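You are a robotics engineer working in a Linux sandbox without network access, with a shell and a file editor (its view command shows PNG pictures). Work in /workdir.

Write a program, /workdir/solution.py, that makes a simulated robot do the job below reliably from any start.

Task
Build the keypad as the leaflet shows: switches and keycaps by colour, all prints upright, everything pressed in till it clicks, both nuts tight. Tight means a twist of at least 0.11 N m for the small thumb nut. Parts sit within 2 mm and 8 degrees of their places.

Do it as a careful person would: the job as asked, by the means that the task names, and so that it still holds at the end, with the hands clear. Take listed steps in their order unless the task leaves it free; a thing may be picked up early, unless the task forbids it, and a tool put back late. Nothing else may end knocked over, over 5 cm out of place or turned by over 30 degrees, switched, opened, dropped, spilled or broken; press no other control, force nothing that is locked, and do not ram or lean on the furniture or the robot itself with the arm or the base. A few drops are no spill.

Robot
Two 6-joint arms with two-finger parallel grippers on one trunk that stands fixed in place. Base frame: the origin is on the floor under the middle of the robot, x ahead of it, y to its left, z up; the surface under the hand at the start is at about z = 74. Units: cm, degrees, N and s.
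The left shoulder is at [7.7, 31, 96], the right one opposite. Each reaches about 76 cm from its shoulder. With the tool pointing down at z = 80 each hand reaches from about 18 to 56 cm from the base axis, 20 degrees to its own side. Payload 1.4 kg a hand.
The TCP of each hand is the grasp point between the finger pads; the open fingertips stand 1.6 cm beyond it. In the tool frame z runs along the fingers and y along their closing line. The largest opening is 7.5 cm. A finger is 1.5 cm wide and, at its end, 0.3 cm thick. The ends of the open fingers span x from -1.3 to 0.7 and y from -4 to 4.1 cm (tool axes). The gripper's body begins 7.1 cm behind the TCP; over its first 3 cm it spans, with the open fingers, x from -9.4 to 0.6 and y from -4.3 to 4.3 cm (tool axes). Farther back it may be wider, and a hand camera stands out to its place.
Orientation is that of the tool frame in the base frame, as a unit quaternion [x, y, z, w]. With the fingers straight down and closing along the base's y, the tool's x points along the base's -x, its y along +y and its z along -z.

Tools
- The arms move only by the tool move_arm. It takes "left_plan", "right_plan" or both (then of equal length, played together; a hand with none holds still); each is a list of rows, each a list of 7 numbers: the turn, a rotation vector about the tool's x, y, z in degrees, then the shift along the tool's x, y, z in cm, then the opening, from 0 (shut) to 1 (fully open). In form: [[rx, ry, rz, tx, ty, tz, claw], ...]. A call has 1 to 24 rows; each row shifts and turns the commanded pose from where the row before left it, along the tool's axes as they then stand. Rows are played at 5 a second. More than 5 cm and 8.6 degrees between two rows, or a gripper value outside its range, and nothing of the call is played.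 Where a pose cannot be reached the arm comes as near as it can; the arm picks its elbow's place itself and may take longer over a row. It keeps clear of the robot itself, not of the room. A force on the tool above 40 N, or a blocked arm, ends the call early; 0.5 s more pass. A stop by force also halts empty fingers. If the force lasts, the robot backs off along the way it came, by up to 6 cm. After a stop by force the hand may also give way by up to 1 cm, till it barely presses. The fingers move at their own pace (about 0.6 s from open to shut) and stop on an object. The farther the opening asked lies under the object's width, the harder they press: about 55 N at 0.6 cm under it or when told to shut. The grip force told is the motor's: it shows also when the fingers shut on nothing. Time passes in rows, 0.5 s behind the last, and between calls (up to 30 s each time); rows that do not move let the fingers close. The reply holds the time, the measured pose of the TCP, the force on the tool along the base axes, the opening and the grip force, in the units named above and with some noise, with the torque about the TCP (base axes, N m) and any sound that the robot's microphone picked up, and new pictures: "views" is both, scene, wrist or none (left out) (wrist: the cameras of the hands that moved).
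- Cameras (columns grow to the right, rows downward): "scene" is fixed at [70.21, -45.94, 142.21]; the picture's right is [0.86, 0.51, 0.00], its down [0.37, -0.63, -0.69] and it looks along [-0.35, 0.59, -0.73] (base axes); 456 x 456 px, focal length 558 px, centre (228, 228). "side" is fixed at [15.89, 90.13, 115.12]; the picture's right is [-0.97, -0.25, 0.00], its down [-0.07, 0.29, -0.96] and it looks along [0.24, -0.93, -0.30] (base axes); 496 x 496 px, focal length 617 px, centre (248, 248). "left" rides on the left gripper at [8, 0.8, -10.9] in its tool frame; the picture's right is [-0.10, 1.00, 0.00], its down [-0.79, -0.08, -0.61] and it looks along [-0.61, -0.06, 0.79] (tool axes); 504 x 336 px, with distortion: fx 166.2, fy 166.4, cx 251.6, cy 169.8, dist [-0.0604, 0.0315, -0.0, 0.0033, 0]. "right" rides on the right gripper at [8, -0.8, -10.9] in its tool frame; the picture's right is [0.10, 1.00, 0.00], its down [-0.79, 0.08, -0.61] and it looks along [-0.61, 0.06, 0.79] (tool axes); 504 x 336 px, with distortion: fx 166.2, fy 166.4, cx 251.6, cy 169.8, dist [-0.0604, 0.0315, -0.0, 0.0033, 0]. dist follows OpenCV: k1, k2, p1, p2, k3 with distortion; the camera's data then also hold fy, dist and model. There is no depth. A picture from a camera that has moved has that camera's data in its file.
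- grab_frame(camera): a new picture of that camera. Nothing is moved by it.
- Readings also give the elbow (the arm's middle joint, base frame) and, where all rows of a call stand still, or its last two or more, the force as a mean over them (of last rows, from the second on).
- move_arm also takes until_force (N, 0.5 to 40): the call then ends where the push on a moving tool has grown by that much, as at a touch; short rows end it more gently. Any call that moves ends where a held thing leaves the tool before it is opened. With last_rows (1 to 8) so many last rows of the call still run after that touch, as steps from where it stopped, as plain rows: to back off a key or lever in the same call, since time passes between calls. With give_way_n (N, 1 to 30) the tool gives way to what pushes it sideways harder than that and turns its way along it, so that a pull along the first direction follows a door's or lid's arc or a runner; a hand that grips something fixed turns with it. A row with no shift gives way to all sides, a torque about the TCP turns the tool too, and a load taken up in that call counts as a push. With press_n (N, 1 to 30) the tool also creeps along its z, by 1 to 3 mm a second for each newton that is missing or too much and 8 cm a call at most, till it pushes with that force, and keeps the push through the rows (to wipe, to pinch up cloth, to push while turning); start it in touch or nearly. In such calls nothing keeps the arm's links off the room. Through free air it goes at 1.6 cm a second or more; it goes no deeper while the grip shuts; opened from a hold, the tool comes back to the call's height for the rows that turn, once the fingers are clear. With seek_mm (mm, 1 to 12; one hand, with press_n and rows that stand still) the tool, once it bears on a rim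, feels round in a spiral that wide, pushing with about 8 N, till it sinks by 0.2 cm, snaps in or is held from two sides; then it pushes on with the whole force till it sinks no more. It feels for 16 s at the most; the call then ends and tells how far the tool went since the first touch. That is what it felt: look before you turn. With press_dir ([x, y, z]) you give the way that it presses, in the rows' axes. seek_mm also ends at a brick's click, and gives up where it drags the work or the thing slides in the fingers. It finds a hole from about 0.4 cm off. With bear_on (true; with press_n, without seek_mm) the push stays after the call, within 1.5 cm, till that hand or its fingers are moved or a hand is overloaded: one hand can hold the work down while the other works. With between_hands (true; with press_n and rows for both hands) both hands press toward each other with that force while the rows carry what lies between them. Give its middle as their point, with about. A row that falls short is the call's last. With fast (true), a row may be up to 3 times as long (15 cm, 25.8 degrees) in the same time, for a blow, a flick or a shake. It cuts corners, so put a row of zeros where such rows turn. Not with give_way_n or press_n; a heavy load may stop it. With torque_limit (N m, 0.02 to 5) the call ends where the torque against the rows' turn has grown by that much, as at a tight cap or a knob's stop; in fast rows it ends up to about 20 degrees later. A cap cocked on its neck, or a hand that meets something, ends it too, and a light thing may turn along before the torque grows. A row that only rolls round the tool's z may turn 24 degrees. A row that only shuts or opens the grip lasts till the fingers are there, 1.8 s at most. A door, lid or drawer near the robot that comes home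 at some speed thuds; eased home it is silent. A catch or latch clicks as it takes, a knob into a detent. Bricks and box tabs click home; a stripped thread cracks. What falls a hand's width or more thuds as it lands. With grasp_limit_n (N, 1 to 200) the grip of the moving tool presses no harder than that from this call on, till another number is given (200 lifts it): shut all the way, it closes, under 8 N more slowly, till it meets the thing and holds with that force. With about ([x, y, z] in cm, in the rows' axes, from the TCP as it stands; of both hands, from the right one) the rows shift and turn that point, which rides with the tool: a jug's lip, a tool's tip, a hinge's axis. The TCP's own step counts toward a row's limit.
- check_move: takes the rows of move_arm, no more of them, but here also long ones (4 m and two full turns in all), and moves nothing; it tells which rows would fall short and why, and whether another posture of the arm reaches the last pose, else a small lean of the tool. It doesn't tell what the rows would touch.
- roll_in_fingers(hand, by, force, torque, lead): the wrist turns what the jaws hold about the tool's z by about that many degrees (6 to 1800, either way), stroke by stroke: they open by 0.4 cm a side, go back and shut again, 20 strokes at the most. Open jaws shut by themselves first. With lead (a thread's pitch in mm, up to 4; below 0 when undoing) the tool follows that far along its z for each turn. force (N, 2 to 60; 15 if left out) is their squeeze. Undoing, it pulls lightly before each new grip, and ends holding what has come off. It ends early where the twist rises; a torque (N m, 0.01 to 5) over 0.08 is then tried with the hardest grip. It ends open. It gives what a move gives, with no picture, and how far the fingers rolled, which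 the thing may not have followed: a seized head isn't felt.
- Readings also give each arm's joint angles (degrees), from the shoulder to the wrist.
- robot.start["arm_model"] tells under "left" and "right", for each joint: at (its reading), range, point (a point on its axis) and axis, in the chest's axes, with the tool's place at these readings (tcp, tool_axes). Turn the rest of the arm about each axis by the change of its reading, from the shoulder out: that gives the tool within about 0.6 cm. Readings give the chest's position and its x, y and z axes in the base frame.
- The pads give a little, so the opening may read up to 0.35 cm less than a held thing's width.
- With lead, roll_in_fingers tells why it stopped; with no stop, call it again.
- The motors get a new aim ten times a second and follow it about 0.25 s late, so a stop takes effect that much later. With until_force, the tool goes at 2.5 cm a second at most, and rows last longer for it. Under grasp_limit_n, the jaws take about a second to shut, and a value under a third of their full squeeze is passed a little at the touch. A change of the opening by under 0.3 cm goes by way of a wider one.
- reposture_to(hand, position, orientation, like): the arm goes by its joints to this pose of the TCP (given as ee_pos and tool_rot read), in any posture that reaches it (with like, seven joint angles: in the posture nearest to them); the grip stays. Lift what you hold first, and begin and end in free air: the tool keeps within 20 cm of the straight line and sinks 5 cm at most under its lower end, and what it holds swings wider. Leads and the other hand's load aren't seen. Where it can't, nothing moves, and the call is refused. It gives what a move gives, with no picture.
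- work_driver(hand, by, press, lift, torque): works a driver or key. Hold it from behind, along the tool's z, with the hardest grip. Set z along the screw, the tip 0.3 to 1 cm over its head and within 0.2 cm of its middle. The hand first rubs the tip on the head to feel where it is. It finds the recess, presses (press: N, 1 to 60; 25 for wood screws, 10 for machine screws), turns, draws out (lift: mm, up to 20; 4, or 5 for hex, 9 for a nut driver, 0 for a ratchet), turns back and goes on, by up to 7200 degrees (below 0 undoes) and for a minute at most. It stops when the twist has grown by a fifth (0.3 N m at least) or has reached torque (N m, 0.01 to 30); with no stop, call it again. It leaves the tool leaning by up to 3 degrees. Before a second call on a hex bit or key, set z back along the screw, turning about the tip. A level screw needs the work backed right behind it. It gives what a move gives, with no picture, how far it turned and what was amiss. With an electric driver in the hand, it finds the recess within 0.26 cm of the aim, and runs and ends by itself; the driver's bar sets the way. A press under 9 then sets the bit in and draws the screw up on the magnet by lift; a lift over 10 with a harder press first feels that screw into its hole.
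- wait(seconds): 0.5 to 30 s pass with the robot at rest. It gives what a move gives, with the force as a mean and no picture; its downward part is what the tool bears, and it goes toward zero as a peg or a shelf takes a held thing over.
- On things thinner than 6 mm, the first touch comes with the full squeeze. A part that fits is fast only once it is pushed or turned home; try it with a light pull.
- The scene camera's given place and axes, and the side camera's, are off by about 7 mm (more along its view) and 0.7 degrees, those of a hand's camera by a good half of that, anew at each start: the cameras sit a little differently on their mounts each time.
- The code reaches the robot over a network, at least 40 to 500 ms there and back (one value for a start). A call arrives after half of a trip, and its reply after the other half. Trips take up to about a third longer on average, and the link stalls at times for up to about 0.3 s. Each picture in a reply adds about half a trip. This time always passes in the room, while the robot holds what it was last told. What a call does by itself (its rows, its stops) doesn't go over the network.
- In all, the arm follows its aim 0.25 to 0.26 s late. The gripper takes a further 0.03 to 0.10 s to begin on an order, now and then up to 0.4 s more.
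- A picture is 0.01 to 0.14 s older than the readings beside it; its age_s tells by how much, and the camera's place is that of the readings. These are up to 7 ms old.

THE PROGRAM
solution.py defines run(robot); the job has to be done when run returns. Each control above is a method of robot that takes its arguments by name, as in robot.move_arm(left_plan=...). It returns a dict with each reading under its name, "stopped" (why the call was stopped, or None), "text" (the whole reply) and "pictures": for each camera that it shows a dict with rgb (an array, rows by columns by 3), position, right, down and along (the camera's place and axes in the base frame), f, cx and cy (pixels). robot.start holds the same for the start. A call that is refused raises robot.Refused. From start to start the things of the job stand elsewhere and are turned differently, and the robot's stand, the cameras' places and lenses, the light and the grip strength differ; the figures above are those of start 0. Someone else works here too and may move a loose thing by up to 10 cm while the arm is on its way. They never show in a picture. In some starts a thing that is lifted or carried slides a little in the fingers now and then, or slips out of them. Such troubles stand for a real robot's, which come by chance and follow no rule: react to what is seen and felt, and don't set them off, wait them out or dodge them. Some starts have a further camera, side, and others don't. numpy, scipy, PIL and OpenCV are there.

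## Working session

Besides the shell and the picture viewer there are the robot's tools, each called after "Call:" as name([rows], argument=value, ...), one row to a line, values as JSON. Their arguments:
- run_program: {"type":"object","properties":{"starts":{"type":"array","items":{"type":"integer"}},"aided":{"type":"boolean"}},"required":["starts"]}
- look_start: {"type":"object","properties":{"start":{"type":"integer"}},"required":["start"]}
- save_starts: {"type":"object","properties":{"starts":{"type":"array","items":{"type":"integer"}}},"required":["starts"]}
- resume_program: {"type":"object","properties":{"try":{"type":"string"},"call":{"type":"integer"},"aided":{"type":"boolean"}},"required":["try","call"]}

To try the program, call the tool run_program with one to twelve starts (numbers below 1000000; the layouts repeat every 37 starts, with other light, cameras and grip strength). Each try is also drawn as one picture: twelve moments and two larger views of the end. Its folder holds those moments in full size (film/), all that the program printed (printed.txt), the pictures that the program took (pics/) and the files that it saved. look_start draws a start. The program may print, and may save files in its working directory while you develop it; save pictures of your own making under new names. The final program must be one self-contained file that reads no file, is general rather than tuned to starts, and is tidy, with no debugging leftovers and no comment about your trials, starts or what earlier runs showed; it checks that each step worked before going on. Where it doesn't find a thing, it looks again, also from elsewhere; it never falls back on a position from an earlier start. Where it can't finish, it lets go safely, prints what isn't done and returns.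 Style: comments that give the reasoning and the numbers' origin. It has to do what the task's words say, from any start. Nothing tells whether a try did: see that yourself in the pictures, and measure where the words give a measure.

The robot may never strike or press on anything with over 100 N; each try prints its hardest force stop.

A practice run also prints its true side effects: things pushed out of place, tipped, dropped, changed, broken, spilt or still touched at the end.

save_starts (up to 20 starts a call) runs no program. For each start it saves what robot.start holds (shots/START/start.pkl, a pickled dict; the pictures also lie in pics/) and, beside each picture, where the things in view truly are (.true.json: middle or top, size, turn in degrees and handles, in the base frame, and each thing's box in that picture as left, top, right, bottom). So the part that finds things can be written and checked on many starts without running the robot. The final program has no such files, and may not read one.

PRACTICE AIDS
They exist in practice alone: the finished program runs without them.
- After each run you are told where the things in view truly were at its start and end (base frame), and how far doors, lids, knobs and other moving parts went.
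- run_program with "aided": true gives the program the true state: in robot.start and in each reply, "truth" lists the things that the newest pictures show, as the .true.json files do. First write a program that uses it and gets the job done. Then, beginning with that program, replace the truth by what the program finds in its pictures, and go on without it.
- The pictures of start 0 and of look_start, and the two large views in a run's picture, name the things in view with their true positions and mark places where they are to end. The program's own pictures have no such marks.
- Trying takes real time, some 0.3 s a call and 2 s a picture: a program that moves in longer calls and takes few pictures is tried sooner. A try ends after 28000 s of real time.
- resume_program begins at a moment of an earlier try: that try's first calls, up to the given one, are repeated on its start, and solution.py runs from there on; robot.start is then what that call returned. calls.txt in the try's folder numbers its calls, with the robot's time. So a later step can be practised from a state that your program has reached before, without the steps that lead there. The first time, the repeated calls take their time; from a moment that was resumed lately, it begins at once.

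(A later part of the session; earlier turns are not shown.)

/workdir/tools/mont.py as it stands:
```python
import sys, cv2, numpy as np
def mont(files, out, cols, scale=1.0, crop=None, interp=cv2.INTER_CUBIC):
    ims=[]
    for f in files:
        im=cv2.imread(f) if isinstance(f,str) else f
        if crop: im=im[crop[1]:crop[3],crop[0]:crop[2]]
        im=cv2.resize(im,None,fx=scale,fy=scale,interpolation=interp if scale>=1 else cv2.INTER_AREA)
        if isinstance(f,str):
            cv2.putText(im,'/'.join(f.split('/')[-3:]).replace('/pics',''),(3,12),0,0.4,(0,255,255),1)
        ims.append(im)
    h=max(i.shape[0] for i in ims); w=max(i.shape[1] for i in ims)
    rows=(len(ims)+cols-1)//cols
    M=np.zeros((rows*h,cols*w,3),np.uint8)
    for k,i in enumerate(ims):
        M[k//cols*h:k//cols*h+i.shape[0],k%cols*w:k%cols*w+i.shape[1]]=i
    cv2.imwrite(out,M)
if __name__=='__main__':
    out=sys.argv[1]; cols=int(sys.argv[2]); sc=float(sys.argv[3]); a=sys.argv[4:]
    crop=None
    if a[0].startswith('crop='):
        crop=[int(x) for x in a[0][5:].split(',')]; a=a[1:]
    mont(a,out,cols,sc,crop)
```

```bash
cd /workdir; cat runs/016_start15/log.txt | cut -c1-210
```

```text
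resync [-0.01 -0.   -0.    0.23  0.09  0.35]
resync [ 0.01 -0.    0.   -0.32  0.18 -0.06]
plan 0.00 0 0
pick green switch left 0 0 [37.50 11.60 74.00 yaw -26.0 tilt 0.0] -> [37.55 11.67 74.00 yaw -26.6 tilt 0.0] 0.85 47
  settle  2 [-0.15  0.03  0.09] [-0.1   0.01  0.01]
  grip 1.45 F [-1.2 -0.4  1.1]
  in hand switch share 0.69 20 [-0.06  0.74  0.5 ] [-0.1   0.01 -0.  ] sd [0.12 0.13 0.2 ]
  pad [41.04 -2.28 74.01 yaw -90.2 tilt 0.1] 0.89
  dry [-0.46 -0.71  0.06] [0.32 0.04 0.08]
  dry [0.09 0.16 0.38] [ 0.12 -0.01  0.17]
  dry [ 0.09 -0.01  0.06] [-0.09  0.06 -0.18]
  dry [ 0.09 -0.32  0.06] [ 0.05 -0.04 -0.01]
  dry [ 0.17  0.07 -0.1 ] [-0.06  0.   -0.02]
  peck 0 off [0. 0.] at [0.01 0.04 0.04] rim 0.47 F [ 0.4 -0.2  1.2] snap
  press [ 0.04  0.02 -0.  ] [-0.46, 0.01, 6.44] []
  press [ 0.05  0.   -0.03] [-0.46, 0.13, 8.76] []
  press [ 0.05 -0.01 -0.06] [-0.41, -0.23, 12.24] []
  press [ 0.05 -0.02 -0.08] [-1.88, 1.17, 13.07] []
  press [ 0.02  0.   -0.11] [-2.48, 1.16, 16.35] []
  press [-0.01  0.05 -0.14] [-3.36, 1.79, 19.05] []
  press [-0.02  0.05 -0.18] [-3.98, 1.98, 22.23] []
  press [ 0.02  0.04 -0.21] [-5.3, 2.58, 25.0] []
  eased [-0.06  0.12  0.05]
  TRUTH [('keypad base', [41.0, -2.2, 75.7], -90.0, 0, [74.0, 77.3]), ('green key switch', [39.5, 0.6, 76.7], -90.0, 0, [76.0, 77.5])]
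placed [-2.84 -1.49 1.90 yaw -0.3 tilt 0.1] 0.75
CHECKPOINT 44
plan 0.03 0 0
pick yellow cap right 0 0 [38.00 -14.30 74.00 yaw 73.0 tilt 0.0] -> [37.96 -14.31 74.00 yaw 73.0 tilt 0.0] 0.82 27
  settle  2 [ 0.33 -0.22  0.15] [0.08 0.12 0.08]
  grip 1.72 F [-0.8 -1.   1.1]
  in hand cap share 1.00 13 [-0.09  0.03  0.39] [-0.   -0.   -0.01] sd [0.1  0.   0.16]
  pad [41.12 -2.27 74.09 yaw -90.1 tilt 0.1] 0.89
  dry [ 0.88 -0.56 -0.22] [0.24 0.27 0.18]
  dry [-0.32  0.32 -0.05] [ 0.01 -0.01 -0.15]
  dry [-0.08  0.08 -0.05] [-0.05 -0.05 -0.51]
  dry [-0.08  0.08 -0.05] [-0.07  0.04  0.15]
  dry [ 0.07 -0.08  0.27] [ 0.08 -0.01  0.14]
  peck 0 off [0. 0.] at [ 0.03 -0.05  0.  ] rim 0.35 F [-1.2  0.1  3.6] 
  peck 1 off [0. 0.] at [ 0.01 -0.04 -0.  ] rim 0.35 F [-0.8 -0.5  2.4] 
  peck 2 off [0. 0.] at [-0.05 -0.08  0.08] rim 0.35 F [-0.5  1.2  0.1] 
  peck 3 off [ 0.01 -0.01] at [-0.04 -0.09  0.01] rim 0.35 F [-0.8 -0.2  3.5] 
  peck 4 off [0.06 0.01] at [ 0.27 -0.41  0.36] rim 0.35 F [-1.2 -1.6  3.8] 
  peck 5 off [-0.05  0.04] at [-0.3   0.24  0.38] rim 0.35 F [-0.5  0.6  3.4]  [-0.3   0.24  0.39] [-0.24  0.32  0.39] [-0.09  0.4   0.35]
  peck 6 off [0.13 0.09] at [0.06 0.02 0.01] rim 0.35 F [0.  0.9 3.7] 
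  peck 7 off [-0.07 -0.13] at [-0.09 -0.19  0.18] rim 0.35 F [-0.5 -0.1  0.8] 
  peck 8 off [-0.06  0.  ] at [-0.24  0.19  0.36] rim 0.35 F [1.6 1.9 5.5] 
  peck 9 off [-0.23 -0.02] at [-0.06 -0.08  0.02] rim 0.35 F [-0.6 -1.   0.6] 
  peck 10 off [-0.12 -0.07] at [-0.09 -0.13 -0.02] rim 0.35 F [-0.5  0.6  4.3] 
  peck 11 off [-0.05 -0.03] at [-0.04 -0.08  0.01] rim 0.35 F [-0.3 -0.2  2.9] 
  peck 12 off [0.04 0.1 ] at [ 0.01 -0.06  0.02] rim 0.35 F [0.  0.9 3.5] 
  peck 13 off [-0.01  0.14] at [ 0.06 -0.05  0.01] rim 0.35 F [-0.6 -1.1  2.6] 
  peck 14 off [-0.07  0.04] at [ 0.02 -0.    0.01] rim 0.35 F [-1.2  0.3  3.3] 
  peck 15 off [0.09 0.01] at [ 0.02 -0.01  0.01] rim 0.35 F [-0.6  0.2  2.2] 
  peck 16 off [-0.07 -0.09] at [-0.26  0.11  0.36] rim 0.35 F [0.7 0.5 4.2] 
  peck 17 off [-0.05  0.02] at [-0.02 -0.03  0.04] rim 0.35 F [ 1.1  0.  -0.1] 
  peck 18 off [-0.1  -0.02] at [-0.06 -0.14  0.16] rim 0.35 F [-1.1 -0.2  2. ] 
  peck 19 off [-0.02  0.05] at [-0.06 -0.06  0.07] rim 0.35 F [-0.8  0.3  0.5] 
  peck 20 off [0.02 0.04] at [ 0.05 -0.07  0.03] rim 0.35 F [-2.   0.1  2.1] 
  peck 21 off [-0.07 -0.01] at [ 0.01 -0.09  0.03] rim 0.35 F [-1.3 -0.9  1.2] 
  press [-0.01 -0.09  0.01] [-0.39, 0.67, 5.21] []
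  press [-0.02 -0.1  -0.04] [-0.49, 0.46, 8.7] []
  press [-0.03 -0.1  -0.09] [-1.2, 0.26, 10.41] []
  press [-0.01 -0.08 -0.13] [-2.33, -0.54, 12.66] []
  press [-0.02 -0.06 -0.19] [-3.66, -1.49, 14.9] []
  press [-0.02 -0.05 -0.22] [-3.34, -0.52, 17.71] []
  press [-0.05 -0.04 -0.24] [-3.94, -1.26, 20.49] []
  press [-0.05 -0.05 -0.28] [-4.78, -1.29, 23.34] []
  eased [-0.09 -0.05  0.03]
  TRUTH [('keypad base', [41.0, -2.2, 75.7], -90.0, 0, [74.0, 77.3]), ('yellow keycap', [39.5, 0.6, 77.7], 90.0, 0, [77.1, 78.2])]
placed [-2.82 -1.52 3.20 yaw 179.8 tilt 0.1] 0.84
CHECKPOINT 106
plan 2.67 90 90
pick controller left 90 24 [53.50 2.70 74.00 yaw -84.0 tilt 0.0] -> [53.06 2.64 73.98 yaw -83.5 tilt 0.0] 0.61 47
  settle  2 [-0.03 -0.08 -0.01] [0.03 0.03 0.07]
  grip 3.30 F [0.6 0.4 0.3]
  in hand controller share 0.78 46 [ 0.16  5.42 -0.66] [0.07 0.03 0.03] sd [0.08 0.06 0.13]
  pad [41.00 -2.17 73.76 yaw -89.7 tilt 0.0] 0.84
  dry [-0.32 -0.42  0.2 ] [ 0.42 -0.01  0.09]
  dry [0.86 0.38 0.17] [-0.17  0.33 -0.1 ]
  dry [ 0.01 -0.07 -0.18] [-0.08  0.08 -0.13]
  dry [-0.62 -0.41  0.  ] [ 0.28 -0.28  0.23]
  dry [ 0.   -0.4   0.29] [ 0.03 -0.01 -0.02]
  peck 0 off [0. 0.] at [0.13 0.06 0.64] rim 0.49 F [-0.8  0.4  7.1] 
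  peck 1 off [0. 0.] at [-0.24 -0.22  0.69] rim 0.49 F [-1.7  1.7  4.1]  [-0.13  0.03  0.68] [0.08 0.15 0.6 ] [0.09 0.23 0.63]
  peck 2 off [0. 0.] at [0.24 0.12 0.72] rim 0.49 F [-1.   1.4  5.9] 
  peck 3 off [0.08 0.15] at [0.16 0.11 0.73] rim 0.49 F [-1.9  2.3  2.9]  [0.25 0.26 0.71] [0.38 0.37 0.69] [0.48 0.46 0.71]
  peck 4 off [-0.13  0.15] at [-0.05  0.15  0.63] rim 0.49 F [-1.1  1.4  3.5] 
  peck 5 off [0.13 0.08] at [0.05 0.07 0.64] rim 0.49 F [-1.   2.3  3.5]  [0.05 0.2  0.61] [0.07 0.24 0.59] [0.09 0.32 0.62]
  peck 6 off [ 0.03 -0.03] at [ 0.07 -0.07  0.63] rim 0.49 F [-0.7  0.2  3.7] 
  peck 7 off [0.15 0.2 ] at [0.13 0.16 0.73] rim 0.49 F [-1.   0.6  3.9]  [0.27 0.25 0.74] [0.35 0.38 0.72] [0.43 0.51 0.69]
  peck 8 off [0.18 0.13] at [0.14 0.12 0.64] rim 0.49 F [-1.6  1.6  6.4] 
  peck 9 off [ 0.04 -0.12] at [ 0.05 -0.04  0.62] rim 0.49 F [-2.5  2.   4.3]  [0.1  0.05 0.6 ] [0.1  0.14 0.59] [0.13 0.2  0.63]
  peck 10 off [-0.    0.07] at [0.05 0.   0.62] rim 0.49 F [-1.8  1.1  5. ] 
  peck 11 off [-0.13  0.04] at [-0.47 -0.3   0.7 ] rim 0.49 F [-1.3  1.5  3.4]  [-0.39 -0.21  0.71] [-0.25 -0.01  0.67] [-0.06  0.19  0.58]
  peck 12 off [0.04 0.07] at [0.25 0.09 0.72] rim 0.49 F [-1.7  1.6  5.3] 
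  peck 13 off [-0.12 -0.07] at [-0.3  -0.23  0.72] rim 0.49 F [-3.4  3.1  5.5]  [-0.24 -0.15  0.7 ] [-0.04  0.12  0.6 ] [-0.    0.24  0.6 ]
  peck 14 off [-0.04 -0.12] at [-0.25 -0.21  0.72] rim 0.49 F [-1.5 -0.2  5.9] 
  peck 15 off [ 0.17 -0.05] at [0.41 0.15 0.69] rim 0.49 F [-1.1  1.8  3.6]  [0.59 0.34 0.67] [0.69 0.55 0.68] [0.83 0.59 0.67]
  peck 16 off [ 0.03 -0.03] at [ 0.12 -0.09  0.6 ] rim 0.49 F [-1.2  2.1  4.9] 
  peck 17 off [0.16 0.13] at [0.17 0.15 0.62] rim 0.49 F [-2.4  2.4  5.4]  [0.16 0.24 0.64] [0.11 0.34 0.64] [0.19 0.4  0.62]
  peck 18 off [ 0.06 -0.22] at [0.12 0.06 0.59] rim 0.49 F [-2.2  0.9  8.9] 
  peck 19 off [0.01 0.07] at [-0.01 -0.07  0.6 ] rim 0.49 F [-3.1  2.7  4.8]  [0.01 0.04 0.59] [0.05 0.11 0.6 ] [0.14 0.22 0.58]
  peck 20 off [ 0.1  -0.06] at [0.09 0.   0.59] rim 0.49 F [-1.3  1.6  6.3] 
  peck 21 off [ 0.18 -0.13] at [ 0.09 -0.13  0.62] rim 0.49 F [-4.6  3.9  4.9]  [ 0.1  -0.01  0.58] [0.17 0.   0.6 ] [0.1  0.15 0.57]
  again [ 0.09 -0.1   0.6 ]
  again [-0.09 -0.1   0.6 ]
  again [ 0.11 -0.03  0.6 ]
  again [0.11 0.04 0.59]
  again [0.14 0.08 0.58]
  again [0.09 0.09 0.59]
  again [-0.17 -0.06  0.65]
  again [-0.17 -0.1   0.67]
  press [-0.01  0.17  0.58] [-2.36, 1.52, 8.5] []
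  press [0.03 0.25 0.52] [-4.42, 3.45, 11.65] []
  press [0.06 0.3  0.47] [-5.73, 3.95, 15.38] []
  press [0.1  0.32 0.44] [-7.35, 5.12, 17.27] []
  press [0.14 0.38 0.37] [-9.35, 6.86, 21.39] []
  press [0.12 0.45 0.28] [-10.57, 7.59, 24.35] []
  press [0.14 0.56 0.26] [-11.44, 8.05, 26.71] []
  press [0.14 0.64 0.2 ] [-12.61, 7.97, 29.55] []
  eased [0.09 0.8  0.6 ]
  TRUTH [('keypad base', [41.0, -2.2, 75.7], -90.0, 0, [74.0, 77.3]), ('purple controller module', [45.3, -5.1, 74.9], -89.0, 89, [74.0, 75.8])]
placed [2.28 1.52 2.34 yaw 0.1 tilt 0.4] 0.64
CHECKPOINT 205
plan 2.57 180 180
pick display right 180 24 [56.10 -8.40 74.00 yaw -108.0 tilt 0.0] -> [55.91 -8.42 73.99 yaw -106.8 tilt 0.1] 0.76 45
  settle  2 [ 0.24 -0.82 -0.13] [0.39 0.01 0.3 ]
  grip 1.79 F [-0.7  0.6 -0.7]
  in hand display share 0.86 24 [ 0.19 -0.74  1.16] [ 0.16 -0.04  0.02] sd [0.16 0.04 0.24]
  pad [41.05 -2.26 73.98 yaw -90.1 tilt 0.1] 0.76
  dry [ 0.48 -0.38  0.05] [0.56 0.59 0.29]
  dry [-0.17  0.13 -0.08] [-0.18 -0.15  0.06]
  dry [-0.09 -0.1  -0.13] [-0.07 -0.08 -0.08]
  dry [-0.27  0.22 -0.14] [ 0.02 -0.12 -0.2 ]
  dry [ 0.14 -0.21  0.01] [0.07 0.07 0.05]
  peck 0 off [0. 0.] at [-0.11  0.02  0.63] rim 0.49 F [-1.2 -0.7  4.2] 
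  peck 1 off [0. 0.] at [-0.01 -0.11  0.61] rim 0.49 F [-1.  -1.1  6.5]  [-0.14 -0.02  0.59] [-0.41  0.07  0.63] [-0.45  0.07  0.59]
  peck 2 off [0. 0.] at [-0.09 -0.05  0.61] rim 0.49 F [-1.  -1.1  4.8] 
  peck 3 off [-0.04 -0.07] at [ 0.07 -0.31  0.65] rim 0.49 F [-0.3 -0.3  5.8]  [-0.11 -0.16  0.59] [-0.33  0.23  0.55] [-0.44  0.21  0.61]
  peck 4 off [0.02 0.1 ] at [0.02 0.1  0.6 ] rim 0.49 F [-0.8 -1.5  4.3] 
  peck 5 off [ 0.02 -0.06] at [ 0.1  -0.01  0.19] rim 0.49 F [-0.5  0.   3.1] 
  peck 6 off [-0.13 -0.14] at [ 0.01 -0.05  0.64] rim 0.49 F [-0.7 -1.8  7.4] 
  peck 7 off [0.05 0.1 ] at [0.08 0.16 0.59] rim 0.49 F [-0.8 -0.1  4.8]  [-0.08  0.2   0.57] [-0.16  0.26  0.59] [-0.26  0.4   0.61]
  peck 8 off [-0.02 -0.11] at [ 0.14 -0.1   0.17] rim 0.49 F [-1.7 -1.9  3.3] 
  peck 9 off [ 0.09 -0.13] at [ 0.19 -0.07  0.2 ] rim 0.49 F [-1.1 -0.6  2.3] 
  peck 10 off [-0.07  0.06] at [0.03 0.05 0.63] rim 0.49 F [-0.8 -0.9  4.9] 
  peck 11 off [-0.23  0.04] at [-0.04  0.11  0.63] rim 0.49 F [-0.3  0.5  5. ]  [-0.28  0.21  0.6 ] [-0.4   0.34  0.58] [-0.49  0.37  0.62]
  peck 12 off [-0.06  0.01] at [ 0.04 -0.04  0.16] rim 0.49 F [-0.5 -1.   4.5] 
  peck 13 off [-0.01  0.02] at [0.02 0.11 0.62] rim 0.49 F [-1.7 -0.7  5.3]  [-0.18  0.19  0.59] [-0.31  0.18  0.57] [-0.54  0.32  0.56]
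  peck 14 off [ 0.07 -0.08] at [-0.01 -0.13  0.6 ] rim 0.49 F [-0.8 -0.9  5.7] 
  peck 15 off [0.14 0.07] at [ 0.2  -0.21  0.61] rim 0.49 F [-1.  -0.9  4.7]  [-0.11  0.14  0.59] [-0.22  0.16  0.59] [-0.29  0.24  0.58]
  peck 16 off [0.08 0.12] at [0.02 0.25 0.59] rim 0.49 F [-0.2 -0.8  6.1] 
  peck 17 off [0.08 0.08] at [0.15 0.2  0.61] rim 0.49 F [-0.1  0.2  5.3]  [-0.07  0.16  0.59] [-0.14  0.24  0.58] [-0.21  0.41  0.58]
  peck 18 off [ 0.01 -0.14] at [-0.   -0.13  0.2 ] rim 0.49 F [ 0.4 -0.5  3.7] 
  peck 19 off [-0.01 -0.08] at [ 0.16 -0.07  0.15] rim 0.49 F [ 0.7 -0.7  4.5] 
  peck 20 off [-0.14  0.03] at [ 0.2  -0.04  0.16] rim 0.49 F [-0.4 -1.1  3.8] 
  peck 21 off [-0.06 -0.1 ] at [ 0.19 -0.08  0.16] rim 0.49 F [-0.8 -0.4  3.7] 
  press [ 0.15 -0.09  0.1 ] [-1.6, -2.08, 6.33] []
  press [ 0.08 -0.05  0.06] [-2.04, -2.25, 8.91] []
  press [ 0.06 -0.06  0.02] [-2.58, -2.9, 12.77] []
  press [ 0.02 -0.08 -0.02] [-3.55, -3.87, 15.65] []
  press [ 0.03 -0.06 -0.07] [-4.99, -4.73, 19.74] []
  press [ 0.01 -0.05 -0.1 ] [-6.01, -6.25, 22.97] []
  press [-0.04 -0.07 -0.14] [-8.72, -8.31, 26.17] []
  press [-0.04 -0.1  -0.17] [-7.79, -8.38, 29.28] []
  eased [0.16 0.08 0.08]
  TRUTH [('keypad base', [41.0, -2.2, 75.7], -90.0, 0, [74.0, 77.3]), ('blue display module', [42.5, 0.0, 76.8], 90.0, 0, [76.1, 77.4])]
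placed [-2.16 1.45 2.05 yaw -0.1 tilt 0.8] 0.91
CHECKPOINT 285
plan 0.00 0 0
pick knob left 0 0 [23.90 18.90 74.00 yaw -78.0 tilt 0.0] -> [23.96 18.91 74.00 yaw -78.0 tilt 0.0] 0.82 41
  settle  1 [ 0.12 -0.13  0.09] [-0.08 -0.04  0.04]
  grip 1.89 F [ 0.2  0.  -0.1]
  in hand knob share 0.67 20 [ 0.39 -1.22  0.01] [-0.12 -0.   -0.03] sd [0.09 0.05 0.14]
  pad [40.93 -2.25 73.98 yaw -90.1 tilt 0.1] 0.78
  dry [-0.09 -0.62  0.53] [ 0.42  0.18 -0.29]
  dry [ 0.07 -0.29 -0.11] [-0.03 -0.01 -0.17]
  dry [-0.08  0.19 -0.11] [-0.07 -0.02  0.01]
  dry [-0.    0.27 -0.11] [-0.18 -0.03 -0.07]
  dry [-0.16 -0.05 -0.11] [ 0.02 -0.09  0.15]
  peck 0 off [0. 0.] at [-0.03  0.06  0.34] rim 0.95 F [-0.4 -0.3  0.7] 
  peck 1 off [0. 0.] at [0.07 0.11 0.82] rim 0.95 F [ 0.2 -0.4  2.4] snap [0.12 0.13 0.01]
  press [ 0.15  0.14 -0.03] [-0.4, 0.17, 2.93] []
  press [ 0.17  0.11 -0.07] [0.55, -0.55, 6.62] []
  press [ 0.17  0.11 -0.11] [0.7, -0.31, 8.76] []
  press [ 0.18  0.11 -0.13] [0.12, -0.3, 12.03] []
  press [ 0.08  0.15 -0.18] [-0.77, -0.55, 15.12] []
  press [ 0.08  0.15 -0.22] [-1.49, -0.19, 17.06] []
  press [ 0.09  0.2  -0.27] [-2.51, 1.05, 19.64] []
  press [ 0.09  0.21 -0.3 ] [-3.67, 1.19, 22.28] []
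  eased [ 0.02  0.26 -0.08]
  TRUTH [('keypad base', [41.0, -2.2, 75.7], -90.0, 0, [74.0, 77.3]), ('black knob', [42.6, 3.7, 77.7], -90.0, 0, [76.9, 78.4]), ('black knob', [54.5, -23.8, 74.7], -69.0, 0, [74.0, 75.5])]
placed [-6.03 1.49 2.86 yaw 0.0 tilt 0.2] 0.84
CHECKPOINT 323
plan 0.00 180 180
pick nut right 180 0 [48.00 -16.80 74.00 yaw 115.0 tilt 0.0] -> [47.90 -16.57 73.99 yaw 115.0 tilt 0.0] 0.82 28
  settle  2 [ 0.18 -0.44 -0.12] [ 0.23 -0.04  0.16]
  grip 1.48 F [-1.  -0.2  0.5]
  in hand nut share 0.74 14 [-0.   -0.37 -0.  ] [ 0.02 -0.01  0.02] sd [0.18 0.09 0.27]
  pad [41.00 -2.23 74.04 yaw -89.9 tilt 0.1] 0.82
  dry [ 0.32  0.06 -0.28] [ 0.28 -0.02 -0.12]
  dry [ 0.02 -0.27 -0.21] [0.07 0.01 0.13]
  dry [ 0.49 -0.26 -0.05] [-0.02  0.02 -0.  ]
  dry [-0.22  0.13 -0.05] [-0.04  0.05 -0.06]
  dry [-0.15 -0.11  0.11] [ 0.02 -0.   -0.02]
  peck 0 off [0. 0.] at [ 0.04 -0.08  0.88] rim 0.80 F [0.2 1.  5.2] 
  peck 1 off [0. 0.] at [-0.02  0.01  0.42] rim 0.80 F [ 0.8 -0.1  4. ] 
  peck 2 off [0. 0.] at [-0.02  0.15  0.89] rim 0.80 F [-1.1 -0.6  4.5] 
  peck 3 off [-0.1   0.03] at [-0.09  0.09  0.87] rim 0.80 F [-1.3  1.5  6.8]  [-0.05  0.12  0.87] [-0.01  0.16  0.87] [0.05 0.26 0.87]
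  peck 4 off [0.04 0.13] at [-0.01  0.2   0.86] rim 0.80 F [-1.4  0.6  6.1] 
  peck 5 off [-0.   0.1] at [ 0.14 -0.02  0.88] rim 0.80 F [-0.4  0.3  6.6]  [ 0.18 -0.    0.88] [0.22 0.04 0.88] [0.23 0.1  0.86]
  peck 6 off [0.14 0.12] at [0.07 0.13 0.86] rim 0.80 F [-0.9  0.7  4.9] 
  peck 7 off [-0.24  0.12] at [-0.07  0.1   0.86] rim 0.80 F [0.3 0.8 6.6]  [-0.04  0.14  0.86] [-0.01  0.17  0.87] [-0.02  0.2   0.87]
  peck 8 off [0.03 0.04] at [ 0.19 -0.34  0.88] rim 0.80 F [-0.3  0.5  4.7] 
  peck 9 off [0.04 0.04] at [-0.02  0.17  0.87] rim 0.80 F [0.2 1.  5.2]  [0.   0.2  0.87] [0.   0.23 0.87] [0.11 0.44 0.74]
  peck 10 off [ 0.03 -0.04] at [0.13 0.23 0.85] rim 0.80 F [0.9 0.4 5.7] 
  peck 11 off [-0.19 -0.01] at [-0.23  0.11  0.87] rim 0.80 F [-1.2 -0.3  6.7]  [-0.11  0.18  0.86] [-0.12  0.21  0.87] [-0.11  0.24  0.86]
  peck 12 off [-0.08  0.11] at [-0.25  0.19  0.88] rim 0.80 F [0.3 0.4 5.3] 
  peck 13 off [-0.03  0.01] at [0.11 0.05 0.86] rim 0.80 F [-0.8  0.1  6.2]  [0.13 0.07 0.87] [0.13 0.08 0.85] [0.2  0.15 0.86]
  peck 14 off [-0.08 -0.05] at [-0.03 -0.12  0.45] rim 0.80 F [1.  1.1 3.6] 
  peck 15 off [-0.   -0.15] at [-0.03 -0.21  0.43] rim 0.80 F [-0.1  1.5  4.2] 
  peck 16 off [ 0.03 -0.01] at [ 0.07 -0.24  0.86] rim 0.80 F [0.1 0.2 6.7] 
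  peck 17 off [-0.12 -0.24] at [-0.1  -0.08  0.86] rim 0.80 F [-0.9 -0.3  5.9]  [-0.03 -0.03  0.88] [-0.01  0.01  0.87] [-0.05  0.15  0.82]
  peck 18 off [ 0.05 -0.03] at [0.15 0.01 0.88] rim 0.80 F [0.7 0.2 5. ] 
  peck 19 off [-0.05 -0.02] at [-0.02 -0.05  0.85] rim 0.80 F [-0.6 -0.1  5.8]  [0.05 0.12 0.74] [0.1  0.08 0.71] [0.13 0.03 0.63]
  peck 20 off [ 0.18 -0.  ] at [0.17 0.14 0.71] rim 0.80 F [-0.7 -0.5  3.3] 
  peck 21 off [ 0.01 -0.15] at [0.1  0.12 0.75] rim 0.80 F [-0.6 -0.6  5.7]  [0.16 0.07 0.65] [0.17 0.06 0.64] [0.17 0.05 0.65]
  again [ 0.15 -0.1   0.84]
  again [0.   0.03 0.87]
  again [ 0.12 -0.12  0.89]
  again [-0.08 -0.03  0.87]
  again [ 0.18 -0.46  0.89]
  again [ 0.06 -0.15  0.85]
  again [0.04 0.05 0.84]
  again [0.07 0.   0.84]
  press [0.1  0.11 0.68] [-0.95, 0.19, 6.87] []
  press [0.15 0.06 0.57] [-1.8, -0.19, 9.41] []
  eased [0.23 0.15 0.65]
CHECKPOINT 406
```

```bash
cd /workdir/runs/016_start15; grep -n -B14 heard texts.txt | grep -E "^[0-9]+[-:](---|heard)" | cut -c1-120; ls -l --time-style=full-iso dbg_*.png | awk '{print $7,$9}' | cut -c1-8,19-; grep -A1 grab_frame texts.txt | head -20; sed -n '1,3p;118,130p' calls.txt | cut -c1-150; grep grab calls.txt | tail -36 | cut -c1-60
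```

```text
451:heard: snap
4915:heard: snap
12:53:55 dbg_001_pick_switch.png
12:54:09 dbg_002_held_switch.png
12:54:21 dbg_003_align_switch.png
12:54:48 dbg_004_down.png
12:56:09 dbg_005_placed.png
12:56:18 dbg_006_pick_cap.png
12:56:31 dbg_007_held_cap.png
12:56:40 dbg_008_align_cap.png
13:00:52 dbg_009_down.png
13:01:32 dbg_010_placed.png
13:01:37 dbg_011_pick_controller.png
13:01:42 dbg_012_held_controller.png
13:01:46 dbg_013_align_controller.png
13:10:59 dbg_014_down.png
13:11:45 dbg_015_placed.png
13:11:54 dbg_016_pick_display.png
13:12:05 dbg_017_held_display.png
13:12:13 dbg_018_align_display.png
13:19:22 dbg_019_down.png
13:20:40 dbg_020_placed.png
13:20:49 dbg_021_pick_knob.png
13:20:58 dbg_022_held_knob.png
13:21:08 dbg_023_align_knob.png
13:22:04 dbg_024_down.png
13:23:08 dbg_025_placed.png
13:23:19 dbg_026_pick_nut.png
13:23:30 dbg_027_held_nut.png
13:23:41 dbg_028_align_nut.png
13:34:55 dbg_029_down.png
--- 11 grab_frame {'camera': 'left'}
taken
--
--- 19 grab_frame {'camera': 'left'}
taken
--
--- 23 grab_frame {'camera': 'left'}
taken
--
--- 30 grab_frame {'camera': 'left'}
taken
--
--- 42 grab_frame {'camera': 'scene'}
taken
--- 43 grab_frame {'camera': 'left'}
taken
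--
--- 49 grab_frame {'camera': 'right'}
taken
--
1 0.1 s check_move
2 1.0 s move_arm
3 2.6 s move_arm
118 105.1 s grab_frame
119 106.5 s move_arm
120 108.6 s move_arm
121 110.3 s move_arm
122 112.0 s move_arm
123 113.7 s move_arm
124 115.3 s move_arm
125 117.0 s move_arm
126 118.7 s move_arm
127 120.4 s move_arm
128 122.0 s move_arm
129 123.6 s move_arm
130 124.7 s move_arm
117 104.9 s grab_frame
118 105.1 s grab_frame
131 124.8 s grab_frame
139 132.1 s grab_frame
143 136.9 s grab_frame
150 150.1 s grab_frame
162 165.8 s grab_frame
163 166.1 s grab_frame
169 173.0 s grab_frame
177 180.5 s grab_frame
181 184.4 s grab_frame
212 261.9 s grab_frame
224 277.4 s grab_frame
225 277.6 s grab_frame
231 285.4 s grab_frame
238 292.0 s grab_frame
242 295.7 s grab_frame
311 515.8 s grab_frame
323 531.4 s grab_frame
324 531.7 s grab_frame
330 539.0 s grab_frame
338 546.5 s grab_frame
342 550.4 s grab_frame
391 701.2 s grab_frame
403 717.1 s grab_frame
404 717.4 s grab_frame
410 724.6 s grab_frame
416 730.1 s grab_frame
420 734.5 s grab_frame
429 754.2 s grab_frame
441 770.1 s grab_frame
442 770.3 s grab_frame
448 777.3 s grab_frame
456 784.8 s grab_frame
460 791.8 s grab_frame
523 986.9 s grab_frame
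```

```bash
cd /workdir/runs/016_start15; python ../../tools/mont.py ../../v/a.png 3 0.75 crop=380,250,1180,850 dbg_*held_controller.png dbg_*align_controller.png dbg_013*.png dbg_*placed*.png | head; ls dbg*
```

```text
dbg_001_pick_switch.png
dbg_002_held_switch.png
dbg_003_align_switch.png
dbg_004_down.png
dbg_005_placed.png
dbg_006_pick_cap.png
dbg_007_held_cap.png
dbg_008_align_cap.png
dbg_009_down.png
dbg_010_placed.png
dbg_011_pick_controller.png
dbg_012_held_controller.png
dbg_013_align_controller.png
dbg_014_down.png
dbg_015_placed.png
dbg_016_pick_display.png
dbg_017_held_display.png
dbg_018_align_display.png
dbg_019_down.png
dbg_020_placed.png
dbg_021_pick_knob.png
dbg_022_held_knob.png
dbg_023_align_knob.png
dbg_024_down.png
dbg_025_placed.png
dbg_026_pick_nut.png
dbg_027_held_nut.png
dbg_028_align_nut.png
dbg_029_down.png
```

```bash
cd /workdir/runs/012_start15; grep -nE "^pick|heard|TRUTH|placed" log.txt | cut -c1-260; cd ../016_start15; sed -n '436,452p' texts.txt | cut -c1-150
```

```text
2:pick blue switch [52.50 15.10 74.00 yaw -92.0 tilt 0.0] -> [52.43 15.27 74.00 yaw -92.8 tilt 0.0] 0.93 51
21:  TRUTH [('keypad base', [41.0, -2.2, 75.7], -90.0, 0, [74.0, 77.3]), ('blue key switch', [39.8, 2.3, 77.2], -90.0, 1, [76.4, 78.0])]
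24:  TRUTH [('keypad base', [41.0, -2.2, 75.7], -90.0, 0, [74.0, 77.3]), ('blue key switch', [39.5, 2.7, 77.1], -93.0, 30, [75.9, 78.3])]
25:placed [-4.77 -1.61 2.19 yaw -0.3 tilt 0.2] 0.66
27:pick green switch [37.50 11.60 74.00 yaw -26.0 tilt 0.0] -> [37.52 11.64 74.00 yaw -24.6 tilt 0.0] 0.91 50
46:  TRUTH [('keypad base', [41.0, -2.2, 75.7], -90.0, 0, [74.0, 77.3]), ('green key switch', [39.7, 0.2, 77.2], -90.0, 1, [76.4, 78.0])]
49:  TRUTH [('keypad base', [41.0, -2.2, 75.7], -90.0, 0, [74.0, 77.3]), ('green key switch', [39.0, 0.3, 77.2], -89.0, 0, [76.5, 78.0])]
50:placed [-2.84 -1.48 2.04 yaw -0.1 tilt 0.0] 0.34
52:pick yellow switch [51.50 19.40 74.00 yaw -38.0 tilt 0.0] -> [51.79 19.18 74.00 yaw -40.5 tilt 0.0] 0.58 32
65:  TRUTH [('keypad base', [41.0, -2.2, 75.7], -90.0, 0, [74.0, 77.3]), ('yellow key switch', [39.7, -0.7, 77.2], -90.0, 1, [76.4, 78.0])]
68:  TRUTH [('keypad base', [41.0, -2.2, 75.7], -90.0, 0, [74.0, 77.3]), ('yellow key switch', [39.4, -0.8, 77.2], -78.0, 25, [76.1, 78.3])]
69:placed [-0.98 -1.58 1.71 yaw -0.4 tilt 0.2] 0.31
71:pick yellow cap [38.00 -14.30 74.00 yaw -107.0 tilt 0.0] -> [38.08 -14.40 74.00 yaw -108.4 tilt 0.0] 0.88 29
87:  TRUTH [('keypad base', [41.0, -2.2, 75.7], -90.0, 0, [74.0, 77.3]), ('yellow keycap', [39.6, -1.3, 78.0], 90.0, 1, [77.5, 78.6])]
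88:  seek20 n 147 t 295.50 stop stopped in row 10 (right hand): it sank and bears again, or is held from two sides; the commanded pose is now the measured one F [ 0.6 -0.8 -0.1] w 1.72 rel (array([0.1 , 0.02, 0.32]), -0.1, 0.6) ['the right tool went since the 
90:  TRUTH [('keypad base', [41.0, -2.2, 75.7], -90.0, 0, [74.0, 77.3]), ('yellow keycap', [39.6, -1.2, 77.7], 90.0, 0, [77.1, 78.2])]
91:placed [-0.94 -1.55 3.21 yaw 0.2 tilt 0.0] 0.72
94:pick knob [23.90 18.90 74.00 yaw -60.0 tilt 0.0] -> [23.96 18.94 74.00 yaw -60.0 tilt 0.0] 0.70 35
113:  press6 n 188 t 335.50 stop None F [-0.4  0.9  5.5] w 1.85 rel (array([-0.05, -0.06, -0.17]), 0.1, 0.2) ['heard: snap']
114:  TRUTH [('keypad base', [41.0, -2.2, 75.7], -90.0, 0, [74.0, 77.3]), ('black knob', [42.5, 3.8, 77.6], -109.0, 1, [76.9, 78.4]), ('black knob', [54.5, -23.8, 74.7], -69.0, 0, [74.0, 75.5])]
117:  TRUTH [('keypad base', [41.0, -2.2, 75.7], -90.0, 0, [74.0, 77.3]), ('black knob', [42.4, 3.8, 77.8], -109.0, 3, [77.0, 78.7]), ('black knob', [54.5, -23.8, 74.7], -69.0, 0, [74.0, 75.5])]
118:placed [-6.03 1.42 3.06 yaw 0.0 tilt 0.3] 0.72
left_ee_pos: [39.76, 0.48, 78.29]
left_tool_rot: [0.716, 0.698, -0.006, -0.001]
left_wrist_force: [0.4, -0.2, 1.2]
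left_torque: [-0.04, 0.05, -0.01]
left_grip_width: 1.45
left_finger_force: 53.7
left_joint angles: [45.0, 56.4, 0.0, 66.5, 57.3, 89.4, -46.5]
right_ee_pos: [24.0, -37.48, 94.06]
right_tool_rot: [0.01, 1.0, 0.024, -0.008]
right_wrist_force: [0.0, 1.1, -0.5]
right_torque: [0.01, 0.0, 0.01]
right_grip_width: 7.02
right_finger_force: 0.0
right_joint angles: [-20.2, -5.3, 0.0, 118.9, 68.3, 87.8, -19.1]
left joints allow a turn about the tool's z of: [70.0, -170.0]
heard: snap
--- 30 grab_frame {'camera': 'left'}
```

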